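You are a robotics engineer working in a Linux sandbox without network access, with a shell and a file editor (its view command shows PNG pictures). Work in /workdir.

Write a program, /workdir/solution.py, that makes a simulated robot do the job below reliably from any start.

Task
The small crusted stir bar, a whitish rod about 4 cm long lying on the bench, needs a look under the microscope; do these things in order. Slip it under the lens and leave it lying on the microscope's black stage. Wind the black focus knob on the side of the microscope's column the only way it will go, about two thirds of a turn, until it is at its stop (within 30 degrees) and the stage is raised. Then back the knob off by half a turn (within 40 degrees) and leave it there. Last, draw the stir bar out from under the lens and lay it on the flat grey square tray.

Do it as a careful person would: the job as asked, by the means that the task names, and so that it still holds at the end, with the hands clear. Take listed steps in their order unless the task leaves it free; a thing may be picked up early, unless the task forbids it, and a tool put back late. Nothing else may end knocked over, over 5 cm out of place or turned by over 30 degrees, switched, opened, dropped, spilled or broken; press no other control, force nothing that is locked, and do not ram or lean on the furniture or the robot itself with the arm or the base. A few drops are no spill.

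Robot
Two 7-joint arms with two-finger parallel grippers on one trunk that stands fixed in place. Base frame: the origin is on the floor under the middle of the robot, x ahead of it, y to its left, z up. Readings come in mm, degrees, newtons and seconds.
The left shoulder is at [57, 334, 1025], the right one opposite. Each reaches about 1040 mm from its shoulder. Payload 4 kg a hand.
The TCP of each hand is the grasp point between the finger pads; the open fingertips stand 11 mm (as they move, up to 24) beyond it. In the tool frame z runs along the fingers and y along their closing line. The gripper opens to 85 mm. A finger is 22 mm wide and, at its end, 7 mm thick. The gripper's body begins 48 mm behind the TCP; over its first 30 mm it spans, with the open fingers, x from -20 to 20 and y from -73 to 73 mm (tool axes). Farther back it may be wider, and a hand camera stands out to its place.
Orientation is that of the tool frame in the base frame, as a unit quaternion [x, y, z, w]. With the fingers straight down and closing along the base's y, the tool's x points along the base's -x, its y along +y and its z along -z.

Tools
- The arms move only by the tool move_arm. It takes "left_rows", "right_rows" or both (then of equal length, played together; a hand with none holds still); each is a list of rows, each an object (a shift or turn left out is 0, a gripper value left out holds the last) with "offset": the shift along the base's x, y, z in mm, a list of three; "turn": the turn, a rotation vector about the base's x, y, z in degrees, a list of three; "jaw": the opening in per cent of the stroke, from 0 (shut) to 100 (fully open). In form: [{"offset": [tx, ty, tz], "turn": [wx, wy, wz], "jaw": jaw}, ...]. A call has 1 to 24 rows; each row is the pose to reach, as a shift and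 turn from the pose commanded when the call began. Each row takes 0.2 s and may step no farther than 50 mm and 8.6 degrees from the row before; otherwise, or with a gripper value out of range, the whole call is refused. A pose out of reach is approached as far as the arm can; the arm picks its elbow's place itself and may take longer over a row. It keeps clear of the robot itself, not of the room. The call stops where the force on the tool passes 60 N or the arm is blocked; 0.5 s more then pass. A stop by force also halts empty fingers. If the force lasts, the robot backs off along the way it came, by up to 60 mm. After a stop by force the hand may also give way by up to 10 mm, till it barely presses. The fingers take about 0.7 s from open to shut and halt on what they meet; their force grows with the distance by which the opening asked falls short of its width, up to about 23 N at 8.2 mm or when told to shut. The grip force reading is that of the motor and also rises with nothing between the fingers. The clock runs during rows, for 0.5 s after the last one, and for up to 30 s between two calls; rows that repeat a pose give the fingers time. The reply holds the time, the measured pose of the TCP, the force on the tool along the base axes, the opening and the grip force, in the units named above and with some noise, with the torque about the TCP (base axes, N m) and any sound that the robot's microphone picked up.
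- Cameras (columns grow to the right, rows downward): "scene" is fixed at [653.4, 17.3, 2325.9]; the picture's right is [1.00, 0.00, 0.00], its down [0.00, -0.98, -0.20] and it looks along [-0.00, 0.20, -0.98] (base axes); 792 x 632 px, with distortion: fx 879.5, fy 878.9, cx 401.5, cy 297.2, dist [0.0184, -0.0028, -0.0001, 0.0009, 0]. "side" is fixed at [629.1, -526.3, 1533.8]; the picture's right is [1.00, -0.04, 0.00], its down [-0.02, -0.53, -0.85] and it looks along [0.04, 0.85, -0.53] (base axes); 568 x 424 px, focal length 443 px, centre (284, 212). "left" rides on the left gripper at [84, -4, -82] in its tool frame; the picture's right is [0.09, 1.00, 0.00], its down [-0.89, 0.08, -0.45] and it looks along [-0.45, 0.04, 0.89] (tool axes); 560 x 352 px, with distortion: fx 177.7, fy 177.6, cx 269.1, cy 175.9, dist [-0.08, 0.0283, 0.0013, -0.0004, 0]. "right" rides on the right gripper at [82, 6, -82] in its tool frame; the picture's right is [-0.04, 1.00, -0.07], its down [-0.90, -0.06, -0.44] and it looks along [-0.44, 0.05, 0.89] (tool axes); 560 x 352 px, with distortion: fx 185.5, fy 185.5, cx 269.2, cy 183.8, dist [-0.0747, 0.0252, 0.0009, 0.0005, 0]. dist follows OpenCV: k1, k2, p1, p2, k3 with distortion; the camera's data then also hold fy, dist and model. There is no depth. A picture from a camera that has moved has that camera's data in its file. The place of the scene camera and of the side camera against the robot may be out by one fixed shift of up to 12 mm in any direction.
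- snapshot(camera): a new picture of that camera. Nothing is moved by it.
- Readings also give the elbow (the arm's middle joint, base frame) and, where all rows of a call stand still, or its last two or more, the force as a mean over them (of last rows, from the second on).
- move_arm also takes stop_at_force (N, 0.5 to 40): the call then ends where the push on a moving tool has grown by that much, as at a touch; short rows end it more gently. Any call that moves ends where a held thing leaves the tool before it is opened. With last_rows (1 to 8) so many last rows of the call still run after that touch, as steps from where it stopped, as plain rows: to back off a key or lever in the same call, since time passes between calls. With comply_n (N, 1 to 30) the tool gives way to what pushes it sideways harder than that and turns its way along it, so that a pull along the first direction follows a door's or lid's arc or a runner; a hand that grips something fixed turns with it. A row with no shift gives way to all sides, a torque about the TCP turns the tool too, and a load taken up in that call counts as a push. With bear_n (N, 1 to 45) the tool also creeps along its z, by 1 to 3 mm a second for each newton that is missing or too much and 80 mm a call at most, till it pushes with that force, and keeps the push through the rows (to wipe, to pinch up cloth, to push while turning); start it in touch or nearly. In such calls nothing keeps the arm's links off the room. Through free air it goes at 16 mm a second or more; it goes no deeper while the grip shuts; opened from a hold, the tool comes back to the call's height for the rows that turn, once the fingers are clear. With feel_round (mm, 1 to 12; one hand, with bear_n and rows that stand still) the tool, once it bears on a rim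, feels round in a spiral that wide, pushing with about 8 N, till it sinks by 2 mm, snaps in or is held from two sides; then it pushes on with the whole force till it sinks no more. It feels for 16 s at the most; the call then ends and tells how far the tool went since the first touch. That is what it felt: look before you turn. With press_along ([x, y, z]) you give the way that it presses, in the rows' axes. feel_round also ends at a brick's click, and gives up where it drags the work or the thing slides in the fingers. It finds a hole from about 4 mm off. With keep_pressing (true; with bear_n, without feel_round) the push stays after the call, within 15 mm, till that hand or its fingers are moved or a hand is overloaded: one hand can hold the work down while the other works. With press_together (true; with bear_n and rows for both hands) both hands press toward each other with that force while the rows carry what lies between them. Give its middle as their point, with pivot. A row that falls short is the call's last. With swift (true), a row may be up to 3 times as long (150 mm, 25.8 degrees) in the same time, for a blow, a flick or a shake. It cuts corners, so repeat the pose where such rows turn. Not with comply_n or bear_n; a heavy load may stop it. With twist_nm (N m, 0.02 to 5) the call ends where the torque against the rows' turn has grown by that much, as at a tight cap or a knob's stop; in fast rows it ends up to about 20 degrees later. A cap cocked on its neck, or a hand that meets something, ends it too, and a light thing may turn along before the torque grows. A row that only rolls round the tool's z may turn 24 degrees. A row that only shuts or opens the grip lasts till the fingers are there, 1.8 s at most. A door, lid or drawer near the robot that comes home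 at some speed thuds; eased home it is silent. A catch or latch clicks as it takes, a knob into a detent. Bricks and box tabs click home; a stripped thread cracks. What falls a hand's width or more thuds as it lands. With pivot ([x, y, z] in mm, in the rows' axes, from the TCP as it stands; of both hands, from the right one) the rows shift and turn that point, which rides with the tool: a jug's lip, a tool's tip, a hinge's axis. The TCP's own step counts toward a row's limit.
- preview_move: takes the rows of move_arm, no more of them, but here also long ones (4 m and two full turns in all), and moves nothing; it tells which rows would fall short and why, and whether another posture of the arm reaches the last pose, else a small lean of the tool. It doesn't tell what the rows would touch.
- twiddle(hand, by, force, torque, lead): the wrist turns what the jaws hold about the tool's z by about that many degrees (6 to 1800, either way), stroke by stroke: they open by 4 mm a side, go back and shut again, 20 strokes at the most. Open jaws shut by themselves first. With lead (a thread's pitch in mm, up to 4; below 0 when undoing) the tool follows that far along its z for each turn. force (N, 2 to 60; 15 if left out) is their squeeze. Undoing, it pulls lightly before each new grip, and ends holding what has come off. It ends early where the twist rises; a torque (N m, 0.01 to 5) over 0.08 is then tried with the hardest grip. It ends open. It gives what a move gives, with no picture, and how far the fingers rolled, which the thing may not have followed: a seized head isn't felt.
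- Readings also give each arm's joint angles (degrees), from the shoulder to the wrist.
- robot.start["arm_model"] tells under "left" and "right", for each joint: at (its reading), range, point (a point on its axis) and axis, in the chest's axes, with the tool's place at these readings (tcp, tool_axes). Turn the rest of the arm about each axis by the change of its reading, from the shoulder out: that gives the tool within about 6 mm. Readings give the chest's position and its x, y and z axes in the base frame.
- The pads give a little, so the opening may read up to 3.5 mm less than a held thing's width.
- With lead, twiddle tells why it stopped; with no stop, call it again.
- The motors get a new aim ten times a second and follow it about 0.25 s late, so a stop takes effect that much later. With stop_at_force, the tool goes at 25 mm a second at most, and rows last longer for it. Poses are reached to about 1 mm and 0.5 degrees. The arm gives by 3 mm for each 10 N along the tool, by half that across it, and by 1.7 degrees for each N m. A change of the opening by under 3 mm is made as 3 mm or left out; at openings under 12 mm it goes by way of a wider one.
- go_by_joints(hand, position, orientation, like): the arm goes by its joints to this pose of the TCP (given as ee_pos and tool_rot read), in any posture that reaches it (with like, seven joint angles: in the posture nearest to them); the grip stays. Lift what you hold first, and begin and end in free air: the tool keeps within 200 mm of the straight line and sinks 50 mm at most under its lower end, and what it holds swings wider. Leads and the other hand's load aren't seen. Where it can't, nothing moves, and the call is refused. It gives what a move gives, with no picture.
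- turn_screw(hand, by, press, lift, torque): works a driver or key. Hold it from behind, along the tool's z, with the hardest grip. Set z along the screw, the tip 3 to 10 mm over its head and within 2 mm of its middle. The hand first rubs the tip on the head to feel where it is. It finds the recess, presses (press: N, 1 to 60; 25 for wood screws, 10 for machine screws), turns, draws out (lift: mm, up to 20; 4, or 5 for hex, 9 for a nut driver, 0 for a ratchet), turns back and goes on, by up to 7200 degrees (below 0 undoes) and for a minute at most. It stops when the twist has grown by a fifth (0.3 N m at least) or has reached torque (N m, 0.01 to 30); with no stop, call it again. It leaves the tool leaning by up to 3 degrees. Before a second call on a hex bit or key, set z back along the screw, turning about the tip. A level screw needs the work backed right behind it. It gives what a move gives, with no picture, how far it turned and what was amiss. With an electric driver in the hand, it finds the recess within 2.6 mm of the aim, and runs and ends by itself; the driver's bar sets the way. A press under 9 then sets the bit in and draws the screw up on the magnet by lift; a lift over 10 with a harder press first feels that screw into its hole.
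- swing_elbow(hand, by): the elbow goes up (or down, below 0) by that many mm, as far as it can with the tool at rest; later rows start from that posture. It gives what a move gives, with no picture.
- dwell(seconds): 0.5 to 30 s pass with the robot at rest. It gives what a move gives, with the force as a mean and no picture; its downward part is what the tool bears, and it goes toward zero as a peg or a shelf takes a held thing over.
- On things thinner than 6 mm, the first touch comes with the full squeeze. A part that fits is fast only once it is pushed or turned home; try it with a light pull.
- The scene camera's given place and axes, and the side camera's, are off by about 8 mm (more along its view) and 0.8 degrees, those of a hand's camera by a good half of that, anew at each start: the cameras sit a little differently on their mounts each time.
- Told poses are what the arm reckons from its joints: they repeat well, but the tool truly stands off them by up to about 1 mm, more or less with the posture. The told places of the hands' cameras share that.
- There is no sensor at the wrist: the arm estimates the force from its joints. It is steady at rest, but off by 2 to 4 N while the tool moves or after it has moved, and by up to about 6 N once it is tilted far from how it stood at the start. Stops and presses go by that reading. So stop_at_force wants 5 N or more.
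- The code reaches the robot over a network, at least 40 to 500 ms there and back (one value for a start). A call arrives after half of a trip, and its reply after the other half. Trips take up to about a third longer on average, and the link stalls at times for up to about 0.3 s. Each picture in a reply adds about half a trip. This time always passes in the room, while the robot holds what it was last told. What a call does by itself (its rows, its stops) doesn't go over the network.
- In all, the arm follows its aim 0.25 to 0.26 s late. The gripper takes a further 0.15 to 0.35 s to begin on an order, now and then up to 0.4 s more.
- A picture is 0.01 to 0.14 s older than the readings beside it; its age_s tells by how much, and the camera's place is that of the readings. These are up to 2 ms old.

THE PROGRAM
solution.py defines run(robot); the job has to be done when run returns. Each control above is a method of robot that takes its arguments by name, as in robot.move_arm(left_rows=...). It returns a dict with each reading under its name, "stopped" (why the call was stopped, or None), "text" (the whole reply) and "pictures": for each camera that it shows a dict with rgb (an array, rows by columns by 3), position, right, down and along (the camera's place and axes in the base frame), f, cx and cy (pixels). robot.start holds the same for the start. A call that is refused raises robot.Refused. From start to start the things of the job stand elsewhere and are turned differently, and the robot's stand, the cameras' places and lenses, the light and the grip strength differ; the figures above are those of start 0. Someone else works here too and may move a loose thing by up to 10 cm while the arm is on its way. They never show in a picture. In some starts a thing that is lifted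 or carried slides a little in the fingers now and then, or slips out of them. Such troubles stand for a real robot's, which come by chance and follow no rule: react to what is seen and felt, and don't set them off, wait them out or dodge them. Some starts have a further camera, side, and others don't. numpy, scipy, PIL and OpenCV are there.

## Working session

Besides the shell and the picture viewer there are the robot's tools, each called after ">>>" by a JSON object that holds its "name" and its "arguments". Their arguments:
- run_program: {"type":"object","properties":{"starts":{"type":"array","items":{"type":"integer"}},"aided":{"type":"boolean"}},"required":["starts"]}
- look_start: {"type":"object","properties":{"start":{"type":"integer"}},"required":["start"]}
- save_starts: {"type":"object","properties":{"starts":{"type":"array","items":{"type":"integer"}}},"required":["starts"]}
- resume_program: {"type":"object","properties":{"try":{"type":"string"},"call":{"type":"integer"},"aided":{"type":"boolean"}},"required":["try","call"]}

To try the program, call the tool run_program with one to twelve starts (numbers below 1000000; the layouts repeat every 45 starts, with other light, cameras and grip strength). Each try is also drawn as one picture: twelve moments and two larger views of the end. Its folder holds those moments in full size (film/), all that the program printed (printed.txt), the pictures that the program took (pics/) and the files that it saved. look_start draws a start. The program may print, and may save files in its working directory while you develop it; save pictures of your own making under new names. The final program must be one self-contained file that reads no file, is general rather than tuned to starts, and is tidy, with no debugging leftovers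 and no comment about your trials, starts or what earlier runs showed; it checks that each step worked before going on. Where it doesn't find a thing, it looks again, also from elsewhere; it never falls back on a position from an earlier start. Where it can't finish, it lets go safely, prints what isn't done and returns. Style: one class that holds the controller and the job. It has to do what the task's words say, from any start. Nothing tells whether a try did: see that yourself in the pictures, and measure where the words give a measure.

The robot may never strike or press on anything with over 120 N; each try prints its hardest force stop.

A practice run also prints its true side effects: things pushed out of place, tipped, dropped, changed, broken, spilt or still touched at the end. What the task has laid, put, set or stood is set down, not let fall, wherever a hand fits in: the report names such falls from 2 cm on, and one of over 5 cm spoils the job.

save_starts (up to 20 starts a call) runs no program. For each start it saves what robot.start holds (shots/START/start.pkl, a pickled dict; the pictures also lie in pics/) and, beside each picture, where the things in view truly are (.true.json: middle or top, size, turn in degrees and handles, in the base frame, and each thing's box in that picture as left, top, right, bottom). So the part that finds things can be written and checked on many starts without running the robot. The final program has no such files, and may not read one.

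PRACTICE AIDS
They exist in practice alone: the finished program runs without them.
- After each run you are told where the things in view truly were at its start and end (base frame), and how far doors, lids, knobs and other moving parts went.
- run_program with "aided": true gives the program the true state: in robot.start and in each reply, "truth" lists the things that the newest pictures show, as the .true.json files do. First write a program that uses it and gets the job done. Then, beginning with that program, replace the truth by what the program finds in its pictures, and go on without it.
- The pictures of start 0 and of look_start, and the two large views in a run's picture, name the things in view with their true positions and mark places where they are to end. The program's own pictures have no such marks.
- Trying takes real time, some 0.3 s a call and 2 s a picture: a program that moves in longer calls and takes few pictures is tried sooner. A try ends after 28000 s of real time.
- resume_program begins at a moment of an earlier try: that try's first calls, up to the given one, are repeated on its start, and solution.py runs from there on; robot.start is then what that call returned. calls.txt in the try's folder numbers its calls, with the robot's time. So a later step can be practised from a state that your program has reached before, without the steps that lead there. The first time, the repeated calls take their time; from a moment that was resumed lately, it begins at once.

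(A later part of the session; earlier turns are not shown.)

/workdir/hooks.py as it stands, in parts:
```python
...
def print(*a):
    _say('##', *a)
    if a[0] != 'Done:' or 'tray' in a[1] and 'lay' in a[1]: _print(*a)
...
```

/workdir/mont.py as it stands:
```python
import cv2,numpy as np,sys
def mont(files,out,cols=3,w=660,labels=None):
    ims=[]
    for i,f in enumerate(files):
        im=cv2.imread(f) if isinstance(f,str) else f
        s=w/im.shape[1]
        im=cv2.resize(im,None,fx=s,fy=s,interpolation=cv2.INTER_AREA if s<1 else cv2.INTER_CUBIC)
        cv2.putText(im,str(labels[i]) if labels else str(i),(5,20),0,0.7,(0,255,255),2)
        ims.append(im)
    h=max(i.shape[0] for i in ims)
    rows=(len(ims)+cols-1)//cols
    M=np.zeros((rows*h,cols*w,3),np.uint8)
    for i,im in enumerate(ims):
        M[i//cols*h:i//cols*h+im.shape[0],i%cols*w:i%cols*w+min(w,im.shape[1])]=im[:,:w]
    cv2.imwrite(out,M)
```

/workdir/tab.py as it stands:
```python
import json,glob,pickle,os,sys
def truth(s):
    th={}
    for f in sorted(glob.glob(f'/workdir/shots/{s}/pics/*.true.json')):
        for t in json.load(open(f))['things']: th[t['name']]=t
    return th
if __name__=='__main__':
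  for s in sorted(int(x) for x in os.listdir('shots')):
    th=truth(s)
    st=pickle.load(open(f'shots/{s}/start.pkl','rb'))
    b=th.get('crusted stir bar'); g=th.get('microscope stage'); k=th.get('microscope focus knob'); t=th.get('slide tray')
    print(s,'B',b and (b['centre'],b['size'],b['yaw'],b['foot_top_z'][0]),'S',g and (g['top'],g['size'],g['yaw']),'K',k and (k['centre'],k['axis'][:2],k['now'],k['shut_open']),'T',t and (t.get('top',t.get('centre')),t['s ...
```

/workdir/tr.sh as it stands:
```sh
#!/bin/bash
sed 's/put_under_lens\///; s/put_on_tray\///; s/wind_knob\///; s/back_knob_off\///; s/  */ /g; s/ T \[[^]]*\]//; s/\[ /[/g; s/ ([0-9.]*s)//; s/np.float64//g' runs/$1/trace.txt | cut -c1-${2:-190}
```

```bash
cd /workdir && ./tr.sh 009_start11 150 | grep -v "look [0-9]" | grep -v "stroke/" | grep -v read_pointer | head -150
```

```text
 4.6 l get_bearings/find_microscope/park/travel [365.9 433.9 1189. ] F [-0.6 1.7 0.6] w 85.3 q [-11 -4 8 84 0 92 76] ez 1445 dq 4 
 9.2 l get_bearings/find_microscope/park/travel [203.8 638.4 1154.9] F [-0.8 0.2 0.3] w 85.3 q [-62 -7 3 95 0 77 0] ez 1441 dq 3 
 13.3 r get_bearings/find_microscope/park/travel [437.7 -403.4 1148.9] F [0.3 2.3 1.8] w 85.3 q [-5 4 7 84 0 85 69] ez 1444 dq 8 
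 17.6 r get_bearings/find_microscope/park/travel [203.5 -638. 1155.1] F [2.8 0.6 1.1] w 85.3 q [-61 -8 4 96 1 77 0] ez 1442 dq 4 
 fit_microscope 1 [888.9 218.2 963.6 -105.5] share 0.94 mount [0. 0. 0. 0. 0. 0.]
 fit_microscope 1 [888.8 218.2 963.7 -105.5] share 0.94 mount [0. 0. 0. 0. 0. 0.]
 21.4 l get_bearings/survey/travel [467.8 666.8 1077.2] F [1. 1.6 1.5] w 85.3 q [-34 6 1 110 21 24 -14] ez 1444 dq 1 
 24.9 l get_bearings/survey/travel [638.1 287.2 1023.1] F [0. 2.1 0.4] w 85.3 q [-8 18 -2 126 38 -30 -23] ez 1424 dq 2 
 fit_microscope 1 [891.9 193.6 972.3 -106.6] share 0.91 mount [0. 0. 0. 0. 0. 0.]
 fit_microscope 1 [891.9 193.6 972.3 -106.6] share 0.91 mount [0. 0. 0. 0. 0. 0.]
 fit_microscope 1 [898.5 216.4 972.4 -106.3] share 0.49 mount [0. 0. 0. 0. 0. 0.]
 29.2 l get_bearings/survey/travel [700.1 250.9 1022.4] F [-0.8 2.3 -0.6] w 85.3 q [-2 28 -2 120 25 -40 -68] ez 1396 dq 2 
 34.5 l get_bearings/survey/travel [719.5 244.4 982.8] F [0.7 1.2 0.6] w 85.3 q [-1 50 -1 123 17 -83 -2] ez 1294 dq 1 
 39.0 l get_bearings/survey/travel [700. 250.7 1022.3] F [1.6 2.5 -0.7] w 85.3 q [-1 28 0 120 26 -40 50] ez 1396 dq 1 
 fit_microscope 4 [889.1 195.1 971.2 -106.4] share 0.94 mount [-0.1 1.1 -1.8 -0.4 -0. -0.1]
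 43.3 l get_bearings/park/travel [626.3 559.8 1048.5] F [0.5 3.3 0. ] w 85.3 q [-23 16 0 112 20 -1 31] ez 1429 dq 3 
 46.0 l get_bearings/park/travel [405.4 698.6 1092.8] F [-0.1 1.5 -1. ] w 85.3 q [-37 4 8 104 7 38 18] ez 1443 dq 8 
 48.8 l get_bearings/park/travel [203.6 638.8 1155.1] F [-0.9 2.5 -0.7] w 85.3 q [-62 -8 3 95 0 77 0] ez 1441 dq 3 
 fit_microscope 1 [889.1 195.1 971.2 -106.4] share 0.94 mount [3.5 -2. -4. 0.5 0.8 0.9]
 fit_microscope 1 [889.1 195.1 971.2 -106.4] share 0.87 mount [-2.2 2.9 4.8 -0. -0.1 0.1]
 find_trays [(1.0, [526.0, 140.0, 845.0], 0), (0.71, [1090.0, 716.0, 845.0], 15), (0.68, [1174.0, -115.0, 845.0], 20)]
## Done: find the microscope and the tray
 find_trays [(1.0, [526.0, 140.0, 845.0], 0), (0.71, [1090.0, 716.0, 845.0], 15), (0.68, [1174.0, -115.0, 845.0], 20)]
 find_bars [(1.18, [457.3, 416.1, 845.2], -159), (0.81, [945.9, 785.3, 845.2], -144)]
 52.8 l find_bar/inspect/travel [340.9 525.9 1095.4] F [0.5 1.2 0.3] w 85.3 q [-28 -12 2 112 7 58 -14] ez 1437 dq 0 
 55.0 l find_bar/inspect/travel [390.7 345.2 1041.8] F [-0.6 2.3 -2. ] w 85.3 q [5 -15 0 128 14 39 -26] ez 1431 dq 1 
 find_bars [(1.18, [456.4, 415.7, 845.2], -158), (0.29, [478.5, 542.3, 845.2], 113), (0.21, [605.1, 448.9, 845.2], 96)]
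 59.5 l find_bar/inspect/travel [366.3 452.7 1041.4] F [0. 0.9 0.6] w 85.3 q [-29 -15 1 128 -13 40 26] ez 1431 dq 1 
 find_bars [(1.19, [456.4, 415.2, 845.2], -160)]
 map_clutter (array([456.4, 415.4, 841.2]), -159.57675077544613)
 choose_grip (20.42324922455387, (False, 75))
 64.2 l pick/travel [435.7 407.4 982.4] F [-1. 1.6 0. ] w 85.3 q [-15 5 -6 116 4 44 -14] ez 1444 dq 6 
 65.5 l pick/set_jaws [435.5 407.5 982.5] F [-0.6 1.7 -0.2] w 23.7 q [-15 5 -6 116 4 44 -14] ez 1444 
 69.5 l pick/enter/move [446. 411.3 902.8] F [-1.5 1.9 0.8] w 23.7 q [-9 14 1 123 6 28 -15] ez 1433 
 find_bars [(1.0, [454.8, 414.7, 845.2], -159)]
 72.5 l pick/enter/move [452.5 414.7 877.3] F [-0.1 1.5 1.2] w 23.7 q [-8 18 2 124 6 23 -16] ez 1425 
 76.5 l pick/touch_down/move [452.5 414.3 867.1] F [0.3 1. 0.1] w 23.7 q [-8 19 2 125 6 21 -17] ez 1422 stopped in row 18 (left hand): the force on th
 77.3 l pick/move [452.5 414.4 867.1] F [0.3 1.2 0. ] w 23.7 q [-8 19 2 125 6 21 -17] ez 1422 
 78.7 l pick/set_jaws [452.7 414.2 867.5] F [-0.3 0.9 0.1] w 8.3 q [-9 19 2 125 6 21 -16] ez 1422 
 79.6 l pick/withdraw/move [452.6 414.8 877.2] F [0.2 1.9 2. ] w 8.3 q [-8 18 2 124 6 23 -17] ez 1425 
 81.0 l pick/withdraw/move [446.1 411.5 903.6] F [-0.4 1.2 -0.7] w 8.3 q [-9 14 1 123 5 28 -15] ez 1432 
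 83.5 l pick/withdraw/move [435.4 407.7 982.3] F [0. 1.3 -0.4] w 8.3 q [-9 5 0 116 3 44 -12] ez 1444 
 87.5 l put_down/travel [687.9 330. 982.1] F [0. 0.8 -0.1] w 8.3 q [-1 36 -1 70 1 59 0] ez 1367 dq 1 
 91.6 l put_down/lay/enter/move [698.6 330.3 903.1] F [-0.9 1.8 1.9] w 8.3 q [0 41 -1 75 1 48 0] ez 1342 
 93.4 l put_down/lay/enter/move [708. 330.2 878.1] F [-0.4 1.7 1.6] w 8.3 q [0 44 -1 75 1 46 0] ez 1327 
 97.3 l put_down/lay/touch_down/move [707.9 330.4 868.8] F [-2. 1.6 1.8] w 8.3 q [0 45 -1 75 1 45 0] ez 1324 stopped in row 17 (left hand): the force 
 98.0 l put_down/lay/move [708. 330.4 868.8] F [-1.8 1.5 1.1] w 8.3 q [0 45 -1 75 1 45 0] ez 1324 
 99.2 l put_down/lay/set_jaws [708. 330.4 868.8] F [-1.6 1.5 0.8] w 26.0 q [0 45 -1 75 1 45 0] ez 1324 
 100.2 l put_down/lay/withdraw/move [708.8 329.7 879.4] F [1.1 1.8 -0.1] w 26.0 q [0 44 -1 75 1 46 0] ez 1327 
 101.5 l put_down/lay/withdraw/move [697.8 330.1 902.8] F [0.6 -0.3 0.1] w 26.0 q [0 41 -1 76 1 48 0] ez 1342 
 find_bars [(1.14, [710.9, 330.0, 845.2], 180)]
 105.4 l put_down/lay/withdraw/move [687.7 330.2 982.1] F [0.2 1. -2.2] w 26.0 q [-1 36 -1 70 1 59 0] ez 1366 
 choose_grip (359.76092847828266, (False, 28.0))
 107.9 l pick/travel [717.9 330.1 1007.9] F [0.2 2.4 -1.1] w 26.0 q [-1 28 -1 88 1 28 -1] ez 1397 dq 0 
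 110.2 l pick/travel [712.4 329.1 1005. ] F [-2.4 1.8 -2.2] w 26.0 q [0 25 0 107 2 -3 -2] ez 1406 dq 1 
 112.5 l pick/travel [670.2 330. 977.1] F [1. 2.7 1.2] w 26.0 q [0 27 1 125 1 -34 -1] ez 1399 dq 1 
 116.5 l pick/enter/move [680.6 330.5 897.1] F [0.5 2.6 0.9] w 26.0 q [0 40 1 126 2 -48 -1] ez 1347 
 find_bars [(1.18, [712.9, 329.9, 845.2], -180)]
 119.5 l pick/enter/move [692.4 329.1 872.1] F [1.6 1.7 2.1] w 26.0 q [2 44 2 124 0 -50 -1] ez 1325 
 123.9 l pick/touch_down/move [692.5 329.6 861.9] F [1.8 1.6 1.4] w 26.0 q [1 46 2 124 0 -52 -1] ez 1315 stopped in row 19 (left hand): the force on t
 124.7 l pick/move [692.5 329.6 861.9] F [1.9 1.3 1.7] w 26.0 q [1 46 2 124 0 -52 -1] ez 1315 
 126.0 l pick/set_jaws [692.6 329.6 862.5] F [1.2 2.2 1.6] w 8.3 q [1 46 2 124 0 -52 -1] ez 1315 
 127.0 l pick/withdraw/move [692.4 329.6 872.3] F [0.5 1.6 -1.3] w 8.3 q [2 44 2 124 0 -50 -1] ez 1325 
 128.3 l pick/withdraw/move [680.5 330. 897. ] F [-0.1 -0.3 -0.2] w 8.3 q [0 40 1 126 2 -48 -2] ez 1347 
 131.1 l pick/withdraw/move [669.9 329.8 978.1] F [0.3 2.4 0.5] w 8.3 q [0 26 1 125 1 -33 -1] ez 1401 
 choose_heading -16.3629094098617
 133.8 l carry/travel [764.2 232.1 1017.2] F [1.6 2.4 2.6] w 8.3 q [2 32 -1 103 37 -20 -29] ez 1384 dq 1 
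 fit_microscope 1 [889.1 195.3 971.5 -106.4] share 0.70 mount [-0.1 1.1 -1.8 -0.4 -0. -0.1]
 138.3 l lay/enter/move [829.1 212.4 1001.1] F [-1.8 0.5 0.4] w 8.3 q [3 40 -3 90 38 -14 -30] ez 1349 
 140.6 l lay/enter/move [869.8 200.9 997.5] F [-0.1 1.9 1.5] w 8.3 q [0 45 -9 81 41 -8 -31] ez 1322 
 144.3 l lay/touch_down/move [870.4 201. 994.3] F [0.4 1.6 1.8] w 8.3 q [1 45 -8 81 40 -10 -31] ez 1322 stopped in row 15 (left hand): the force on th
 145.1 l lay/move [869.1 201.7 994. ] F [1.6 1.5 1.4] w 8.3 q [1 45 -7 82 40 -10 -30] ez 1322 
 146.4 l lay/set_jaws [869.1 201.7 993.8] F [1.6 1.5 0.8] w 26.0 q [1 45 -7 82 40 -10 -30] ez 1322 
 147.1 l lay/withdraw/move [870.6 200.5 998.5] F [-0.2 2.6 0.4] w 26.0 q [0 45 -10 80 42 -8 -31] ez 1323 
 149.0 l lay/withdraw/move [829. 212.1 999.9] F [0.6 3. -0.4] w 26.0 q [2 40 -4 90 38 -14 -29] ez 1348 
 find_bars [(1.17, [889.1, 195.4, 975.2], 164)]
 152.6 l lay/withdraw/move [763.6 232.4 1017.2] F [-0.5 1.6 -0.7] w 26.0 q [1 31 -2 104 36 -20 -26] ez 1384 
## Done: lay the stir bar under the lens
 155.8 l reach_knob/park/travel [535.4 665.6 1091. ] F [1.8 1.9 1.7] w 26.0 q [-30 12 0 100 18 29 -13] ez 1437 dq 2 
 159.0 l reach_knob/park/travel [204.3 638.1 1155. ] F [0.9 2. -0.4] w 26.0 q [-60 -8 5 95 0 77 -1] ez 1442 dq 5 
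 161.6 r reach_knob/survey/travel [595.7 -488.8 1157.1] F [0.6 1.5 1.7] w 85.3 q [-26 7 0 94 -26 41 20] ez 1442 dq 3 
 164.3 r reach_knob/survey/travel [749.8 -156.3 1144.7] F [3.8 0.7 0.6] w 85.3 q [11 21 -1 93 -48 5 36] ez 1417 dq 6 
 166.8 r reach_knob/survey/travel [638.8 123.3 1031.2] F [2.5 -1.3 2.8] w 85.3 q [50 35 0 92 -81 -30 62] ez 1367 dq 0 
 fit_microscope 1 [890.9 193.7 969.4 -106.3] share 0.91 mount [0. 0. 0. 0. 0. 0.]
 fit_microscope 1 [890.9 193.7 969.4 -106.3] share 0.91 mount [0. 0. 0. 0. 0. 0.]
 fit_microscope 1 [890.9 193.7 969.4 -106.3] share 0.91 mount [0. 0. 0. 0. 0. 0.]
 172.6 r reach_knob/survey/travel [698.3 138.8 1018.8] F [2.7 0.5 3.6] w 85.3 q [47 44 0 87 -61 -33 -10] ez 1330 dq 0 
 176.0 r reach_knob/survey/travel [717.9 143.8 979.6] F [1.7 1.8 2.5] w 85.3 q [47 59 1 89 -36 -62 18] ez 1243 dq 1 
 182.5 r reach_knob/survey/travel [698.6 138.7 1019.1] F [1.2 1.8 3.3] w 85.3 q [49 44 3 87 -62 -32 109] ez 1329 dq 3 
 fit_microscope 4 [888.7 194.9 969.9 -106.3] share 0.93 mount [-1.9 1.5 -1.2 0.1 0. 0.1]
 plan_strokes (31, [-16, 20])
 186.3 r reach_knob/travel [724.8 113.1 1047.8] F [1. 2. 1.6] w 85.3 q [36 38 2 82 -85 -4 90] ez 1357 dq 4 
 188.5 r reach_knob/travel [771.4 109.7 1056.8] F [0.4 0.3 1.5] w 85.3 q [25 44 2 78 -115 24 77] ez 1326 dq 1 
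 190.8 r reach_knob/travel [868.6 7.1 992.3] F [2.6 0.6 3.6] w 85.3 q [12 62 -1 73 -140 51 62] ez 1220 dq 1 
 191.9 r reach_knob/set_jaws [868.5 7.3 992.4] F [2.6 0.6 3.4] w 62.4 q [12 62 -1 73 -140 51 62] ez 1220 
 fit_microscope 1 [887.4 191.6 970.7 -106.6] share 0.75 mount [-1.9 1.5 -1.2 0.1 0. 0.1]
 197.9 r reach_knob/enter/move [939.8 71.9 991.6] F [1.8 2.1 3.3] w 62.4 q [16 73 -1 45 -133 37 48] ez 1145 
 199.6 r reach_knob/enter/move [962.6 91.4 990.5] F [2.2 0.5 1.5] w 62.4 q [18 79 0 32 -126 32 38] ez 1106 
 201.0 r stroke [962.5 91.5 990.1] F [0.5 2.1 2.3] w 62.4 q [17 85 0 26 -136 39 63] ez 1061 
 208.1 r stroke [961.8 90.3 991.4] F [-1.1 -1.9 0.8] w 44.5 q [18 76 6 28 -100 28 -7] ez 1124 
 stroke ((36.0), 36.0)
 214.3 r stroke [962.8 92.7 991.5] F [3.2 3.2 2.1] w 61.9 q [17 85 -1 26 -136 39 64] ez 1059 
 220.5 r stroke [962.4 91.5 991.1] F [-3.7 -2.3 -1.3] w 45.2 q [18 77 6 27 -99 28 -8] ez 1122 
 stroke ((36.0), 38.0)
 225.6 r stroke [962.1 91. 990.3] F [1.6 0.4 2.3] w 61.9 q [17 85 0 27 -136 40 64] ez 1060 
 232.0 r stroke [961.6 90.5 991.1] F [2.2 -2.3 -0.5] w 44.5 q [18 76 5 28 -101 28 -6] ez 1125 
 stroke ((36.0), 38.0)
 236.8 r stroke [962.7 91.4 990.3] F [2. 1. 1.8] w 61.9 q [17 85 1 26 -137 39 62] ez 1062 
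 243.2 r stroke [961.8 90.5 991.2] F [-1.8 0.9 1.2] w 44.5 q [18 76 7 28 -101 28 -7] ez 1122 
 stroke ((36.0), 36.0)
 248.3 r stroke [963. 92.7 991. ] F [1.1 0.9 2.2] w 61.9 q [17 86 1 25 -136 39 62] ez 1057 
 254.7 r stroke [962.4 91.6 991.2] F [3.1 -2.1 0.7] w 45.2 q [18 76 6 28 -101 28 -6] ez 1122 
 stroke ((36.0), 36.0)
 259.8 r stroke [961.9 93.1 992.6] F [2.3 0. 1.1] w 61.6 q [17 85 0 26 -136 39 63] ez 1059 
 266.2 r stroke [961.4 91.5 991.4] F [-2. -4.6 -1. ] w 44.7 q [18 76 5 28 -100 28 -6] ez 1122 
 stroke ((36.0), 32.0)
 271.0 r stroke [962.5 93.7 993.3] F [1.6 -1.2 2. ] w 62.4 q [18 82 4 30 -135 37 51] ez 1085 
 276.2 r stroke [962.3 92.5 990.5] F [-1.6 1.1 3.1] w 46.0 q [18 77 6 31 -117 30 18] ez 1116 
 stroke ((18.0), 16.0)
 280.1 r stroke [962.3 91.9 990.4] F [0.1 0.6 1.6] w 62.4 q [18 80 3 31 -134 35 49] ez 1094 
 285.5 r stroke [961. 90.7 990.9] F [-2.9 -1.6 1.1] w 43.9 q [18 77 4 32 -120 30 25] ez 1120 
 stroke (np.int64(14), 10.0)
 290.9 r stroke [963.5 93.4 993. ] F [1.9 0.9 2.6] w 62.9 q [18 81 2 30 -132 34 49] ez 1092 
 295.0 r stroke [962.5 92. 990.4] F [2.6 -0.6 1.1] w 45.5 q [18 80 2 31 -129 33 44] ez 1099 stopped in row 3 (right hand): the torque grew by the amou
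 stroke (np.int64(14), -2.0)
## Done: wind the focus knob to its stop
 300.4 r stroke [962.3 91.3 992.4] F [0.8 0.9 1.4] w 62.4 q [17 76 1 28 -96 26 -6] ez 1124 
 307.0 r stroke [962.4 90.3 989.3] F [1. -1.7 2.8] w 44.7 q [15 85 -10 27 -129 37 67] ez 1060 
 stroke ((-36.0), -32.0)
 312.3 r stroke [962.5 91.7 992. ] F [0.7 2. 2.9] w 62.4 q [17 77 -2 27 -94 26 -6] ez 1120 
 318.8 r stroke [962.2 90.7 989. ] F [-0.9 0.3 1.6] w 44.7 q [15 86 -13 26 -126 37 67] ez 1057 
 stroke ((-36.0), -36.0)
 323.6 r stroke [961.9 92. 991.9] F [0.4 0.3 3.1] w 62.4 q [16 77 -5 28 -92 25 -5] ez 1122 
 329.8 r stroke [962. 90.8 988.9] F [0. -0.6 2.6] w 44.7 q [14 86 -20 26 -123 36 70] ez 1054 
 stroke ((-36.0), -38.0)
 334.5 r stroke [962. 92.1 992.1] F [1.6 1.6 2.3] w 62.4 q [16 77 -7 27 -88 25 -7] ez 1120 
 341.0 r stroke [961.8 90.9 988.9] F [-0.5 -0.7 1.6] w 44.7 q [13 86 -22 27 -120 35 70] ez 1054 
 stroke ((-36.0), -38.0)
 345.9 r stroke [962.5 92.4 991.5] F [2.4 1.6 2.1] w 62.4 q [15 77 -12 27 -85 24 -6] ez 1117 
 352.1 r stroke [962.2 91.1 989. ] F [-2.2 -1.1 2.7] w 45.2 q [12 87 -29 26 -114 33 70] ez 1048 
 stroke ((-36.0), -40.0)
## Done: back the knob off by half a turn
 356.1 r take_overview/park/travel/withdraw/move [940.5 70.3 991.7] F [1.4 0.8 2.8] w 61.6 q [6 77 -33 44 -118 26 64] ez 1121 
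 359.0 r take_overview/park/travel/withdraw/move [868.4 8.8 992.5] F [1.4 1.3 1.5] w 61.6 q [-2 67 -31 72 -133 38 81] ez 1192 
 362.8 r take_overview/park/travel [789. -203.6 1145.2] F [2.8 2. 2. ] w 61.6 q [-23 42 -21 80 -89 51 55] ez 1337 dq 1 
 365.7 r take_overview/park/travel [586.1 -457.2 1132.2] F [2. 0.9 2.6] w 61.6 q [-44 17 -10 88 -44 64 27] ez 1426 dq 1 
 368.8 r take_overview/park/travel [203.1 -637.9 1155.2] F [1.7 1.3 0.2] w 61.6 q [-62 -8 3 95 0 77 0] ez 1442 dq 3 
 find_trays [(1.0, [528.0, 140.0, 845.0], 0), (0.7, [1092.0, 716.0, 845.0], 15)]
 map_clutter None
 choose_heading -16.564188653427053
```

```bash
cd /workdir && python3 -c "
from tab import truth
import json
for s in (6,25):
    for k,t in truth(s).items(): print(s,{a:b for a,b in t.items() if a not in ('box',)})
"; cat runs/009_start25/printed.txt | head -20; ./tr.sh 009_start6 170 | sed -n 90,100p
```

```text
6 {'name': 'crusted stir bar', 'centre': [624.0, -223.0, 847.0], 'size': [38.0, 8.0, 8.0], 'yaw': 126.0, 'tilt': 0, 'foot_top_z': [843.0, 851.0]}
6 {'name': 'microscope stage', 'top': [710.0, -624.0, 973.0], 'size': [120.0, 100.0], 'yaw': -158.0}
6 {'name': 'microscope focus knob', 'centre': [701.0, -739.0, 993.0], 'handles': [[697.0, -741.0, 993.0]], 'moves': 'turns', 'axis': [0.92, 0.38, 0.0], 'pivot': [716.0, -733.0, 993.0], 'now': -0.0, 'shut_open': [0.0, 240.0]}
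6 {'name': 'slide tray', 'centre': [448.0, -453.0, 846.0], 'size': [120.0, 120.0, 6.0], 'yaw': -32.0, 'tilt': 0, 'foot_top_z': [843.0, 849.0]}
6 {'name': 'purple lens cloth', 'centre': [324.0, -550.0, 846.0], 'corners': [[407.0, -537.0, 847.0], [310.0, -470.0, 846.0], [238.0, -564.0, 848.0], [335.0, -631.0, 846.0]], 'top_z': 848.0, 'own_corners': [[238.0, -564.0, 848.0], [335.0, -631.0, 846.0], [407.0, -537.0, 847.0], [310.0, -470.0, 846.0]], 'lies_open': 1.0}
6 {'name': 'microscope power switch', 'centre': [603.0, -553.0, 879.0], 'handles': [[602.0, -550.0, 884.0]], 'moves': 'turns', 'axis': [0.92, 0.38, 0.0], 'pivot': [604.0, -555.0, 877.0], 'now': -10.0, 'shut_open': [-10.0, 10.0]}
6 {'name': 'microscope stage carriage', 'centre': [715.0, -637.0, 962.0], 'moves': 'slides', 'axis': [0.0, 0.0, 1.0], 'now': -0.0, 'shut_open': [0.0, 4.0]}
6 {'name': 'microscope', 'centre': [714.0, -633.0, 1073.0], 'size': [190.0, 270.0, 460.0], 'yaw': -158.0, 'tilt': 0, 'foot_top_z': [843.0, 1303.0]}
6 {'name': 'microscope capture key', 'centre': [733.0, -501.0, 878.0], 'handles': [[732.0, -499.0, 882.0]], 'moves': 'slides', 'axis': [0.18, -0.45, -0.88], 'now': -0.0, 'shut_open': [0.0, 2.0]}
6 {'name': 'electroporation cuvette', 'centre': [235.0, -700.0, 867.0], 'size': [12.0, 12.0, 49.0], 'yaw': -144.0, 'tilt': 0, 'foot_top_z': [843.0, 892.0]}
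6 {'name': 'agar plate', 'centre': [682.0, -165.0, 850.0], 'size': [90.0, 88.0, 16.0], 'yaw': -172.0, 'tilt': 0, 'foot_top_z': [843.0, 858.0]}
25 {'name': 'crusted stir bar', 'centre': [587.0, 580.0, 851.0], 'size': [38.0, 8.0, 8.0], 'yaw': 128.0, 'tilt': 0, 'foot_top_z': [847.0, 856.0]}
25 {'name': 'microscope stage', 'top': [851.0, 158.0, 977.0], 'size': [120.0, 100.0], 'yaw': -105.0}
25 {'name': 'microscope focus knob', 'centre': [937.0, 80.0, 997.0], 'handles': [[936.0, 77.0, 997.0]], 'moves': 'turns', 'axis': [0.26, 0.96, 0.0], 'pivot': [941.0, 96.0, 997.0], 'now': -0.0, 'shut_open': [0.0, 240.0]}
25 {'name': 'slide tray', 'centre': [524.0, 189.0, 850.0], 'size': [120.0, 120.0, 6.0], 'yaw': -3.0, 'tilt': 0, 'foot_top_z': [847.0, 853.0]}
25 {'name': 'purple lens cloth', 'centre': [556.0, -102.0, 850.0], 'corners': [[597.0, -28.0, 852.0], [484.0, -64.0, 850.0], [515.0, -178.0, 853.0], [627.0, -142.0, 850.0]], 'top_z': 853.0, 'own_corners': [[515.0, -178.0, 853.0], [627.0, -142.0, 850.0], [597.0, -28.0, 852.0], [484.0, -64.0, 850.0]], 'lies_open': 1.0}
25 {'name': 'agar plate', 'centre': [445.0, 527.0, 855.0], 'size': [90.0, 88.0, 16.0], 'yaw': -56.0, 'tilt': 0, 'foot_top_z': [847.0, 863.0]}
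Trying again: the left hand was held up on its way in.
Trying again: the left hand was held up on its way in.
Trying again: the left hand was held up on its way in.
Trying again: the left hand was held up on its way in.
Trying again: the left hand was held up on its way in.
Trying again: the left hand was held up on its way in.
Trying again: the left hand was held up on its way in.
Trying again: the left hand was held up on its way in.
Giving up: too many setbacks. Not done: lay the stir bar under the lens; wind the focus knob to its stop; back the knob off by half a turn; lay the stir bar on the tray.
Could not clear the hands: the left hand was held up on its way in.
 fit_microscope 4 [710.5 -623.9 974.5 -157.5] share 0.93 mount [-0.7 1.4 -0.8 -0.3 0. -0.8]
 plan_strokes (16, [-16, 28])
 152.0 r set_jaws [634.1 -438.4 1025.1] F [1.9 1.7 0.1] w 62.4 q [18 39 -1 95 -102 -74 113] ez 1349 
## Trying again: the right arm has no free way.
 155.7 r reach_knob/survey/travel [611.1 -383.9 1034.6] F [1.4 1. 1.1] w 62.4 q [24 34 0 93 -114 -74 55] ez 1371 dq 0 
 look 21 right reach_knob/survey
 fit_microscope 1 [710.7 -624.2 973.6 -157.5] share 0.91 mount [-0.7 1.4 -0.8 -0.3 0. -0.8]
 fit_microscope 1 [710.7 -624.2 973.6 -157.5] share 0.91 mount [-0.7 1.4 -0.8 -0.3 0. -0.8]
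 fit_microscope 1 [710.7 -624.2 973.6 -157.5] share 0.91 mount [-0.7 1.4 -0.8 -0.3 0. -0.8]
 161.4 r reach_knob/survey/travel [633.9 -439.1 1023.8] F [1.3 1.8 0.4] w 62.4 q [20 39 2 96 -103 -73 -7] ez 1351 dq 2 
 look 22 right reach_knob/survey
```

```bash
cd /workdir && python3 -c "
from mont import mont
import glob
ss=[6,7,13,33,19,25,3,22,29]
mont([glob.glob(f'shots/{s}/pics/*scene.png')[0] for s in ss],'my/v.png',3,600,ss)"
```

```text
(no output)
```

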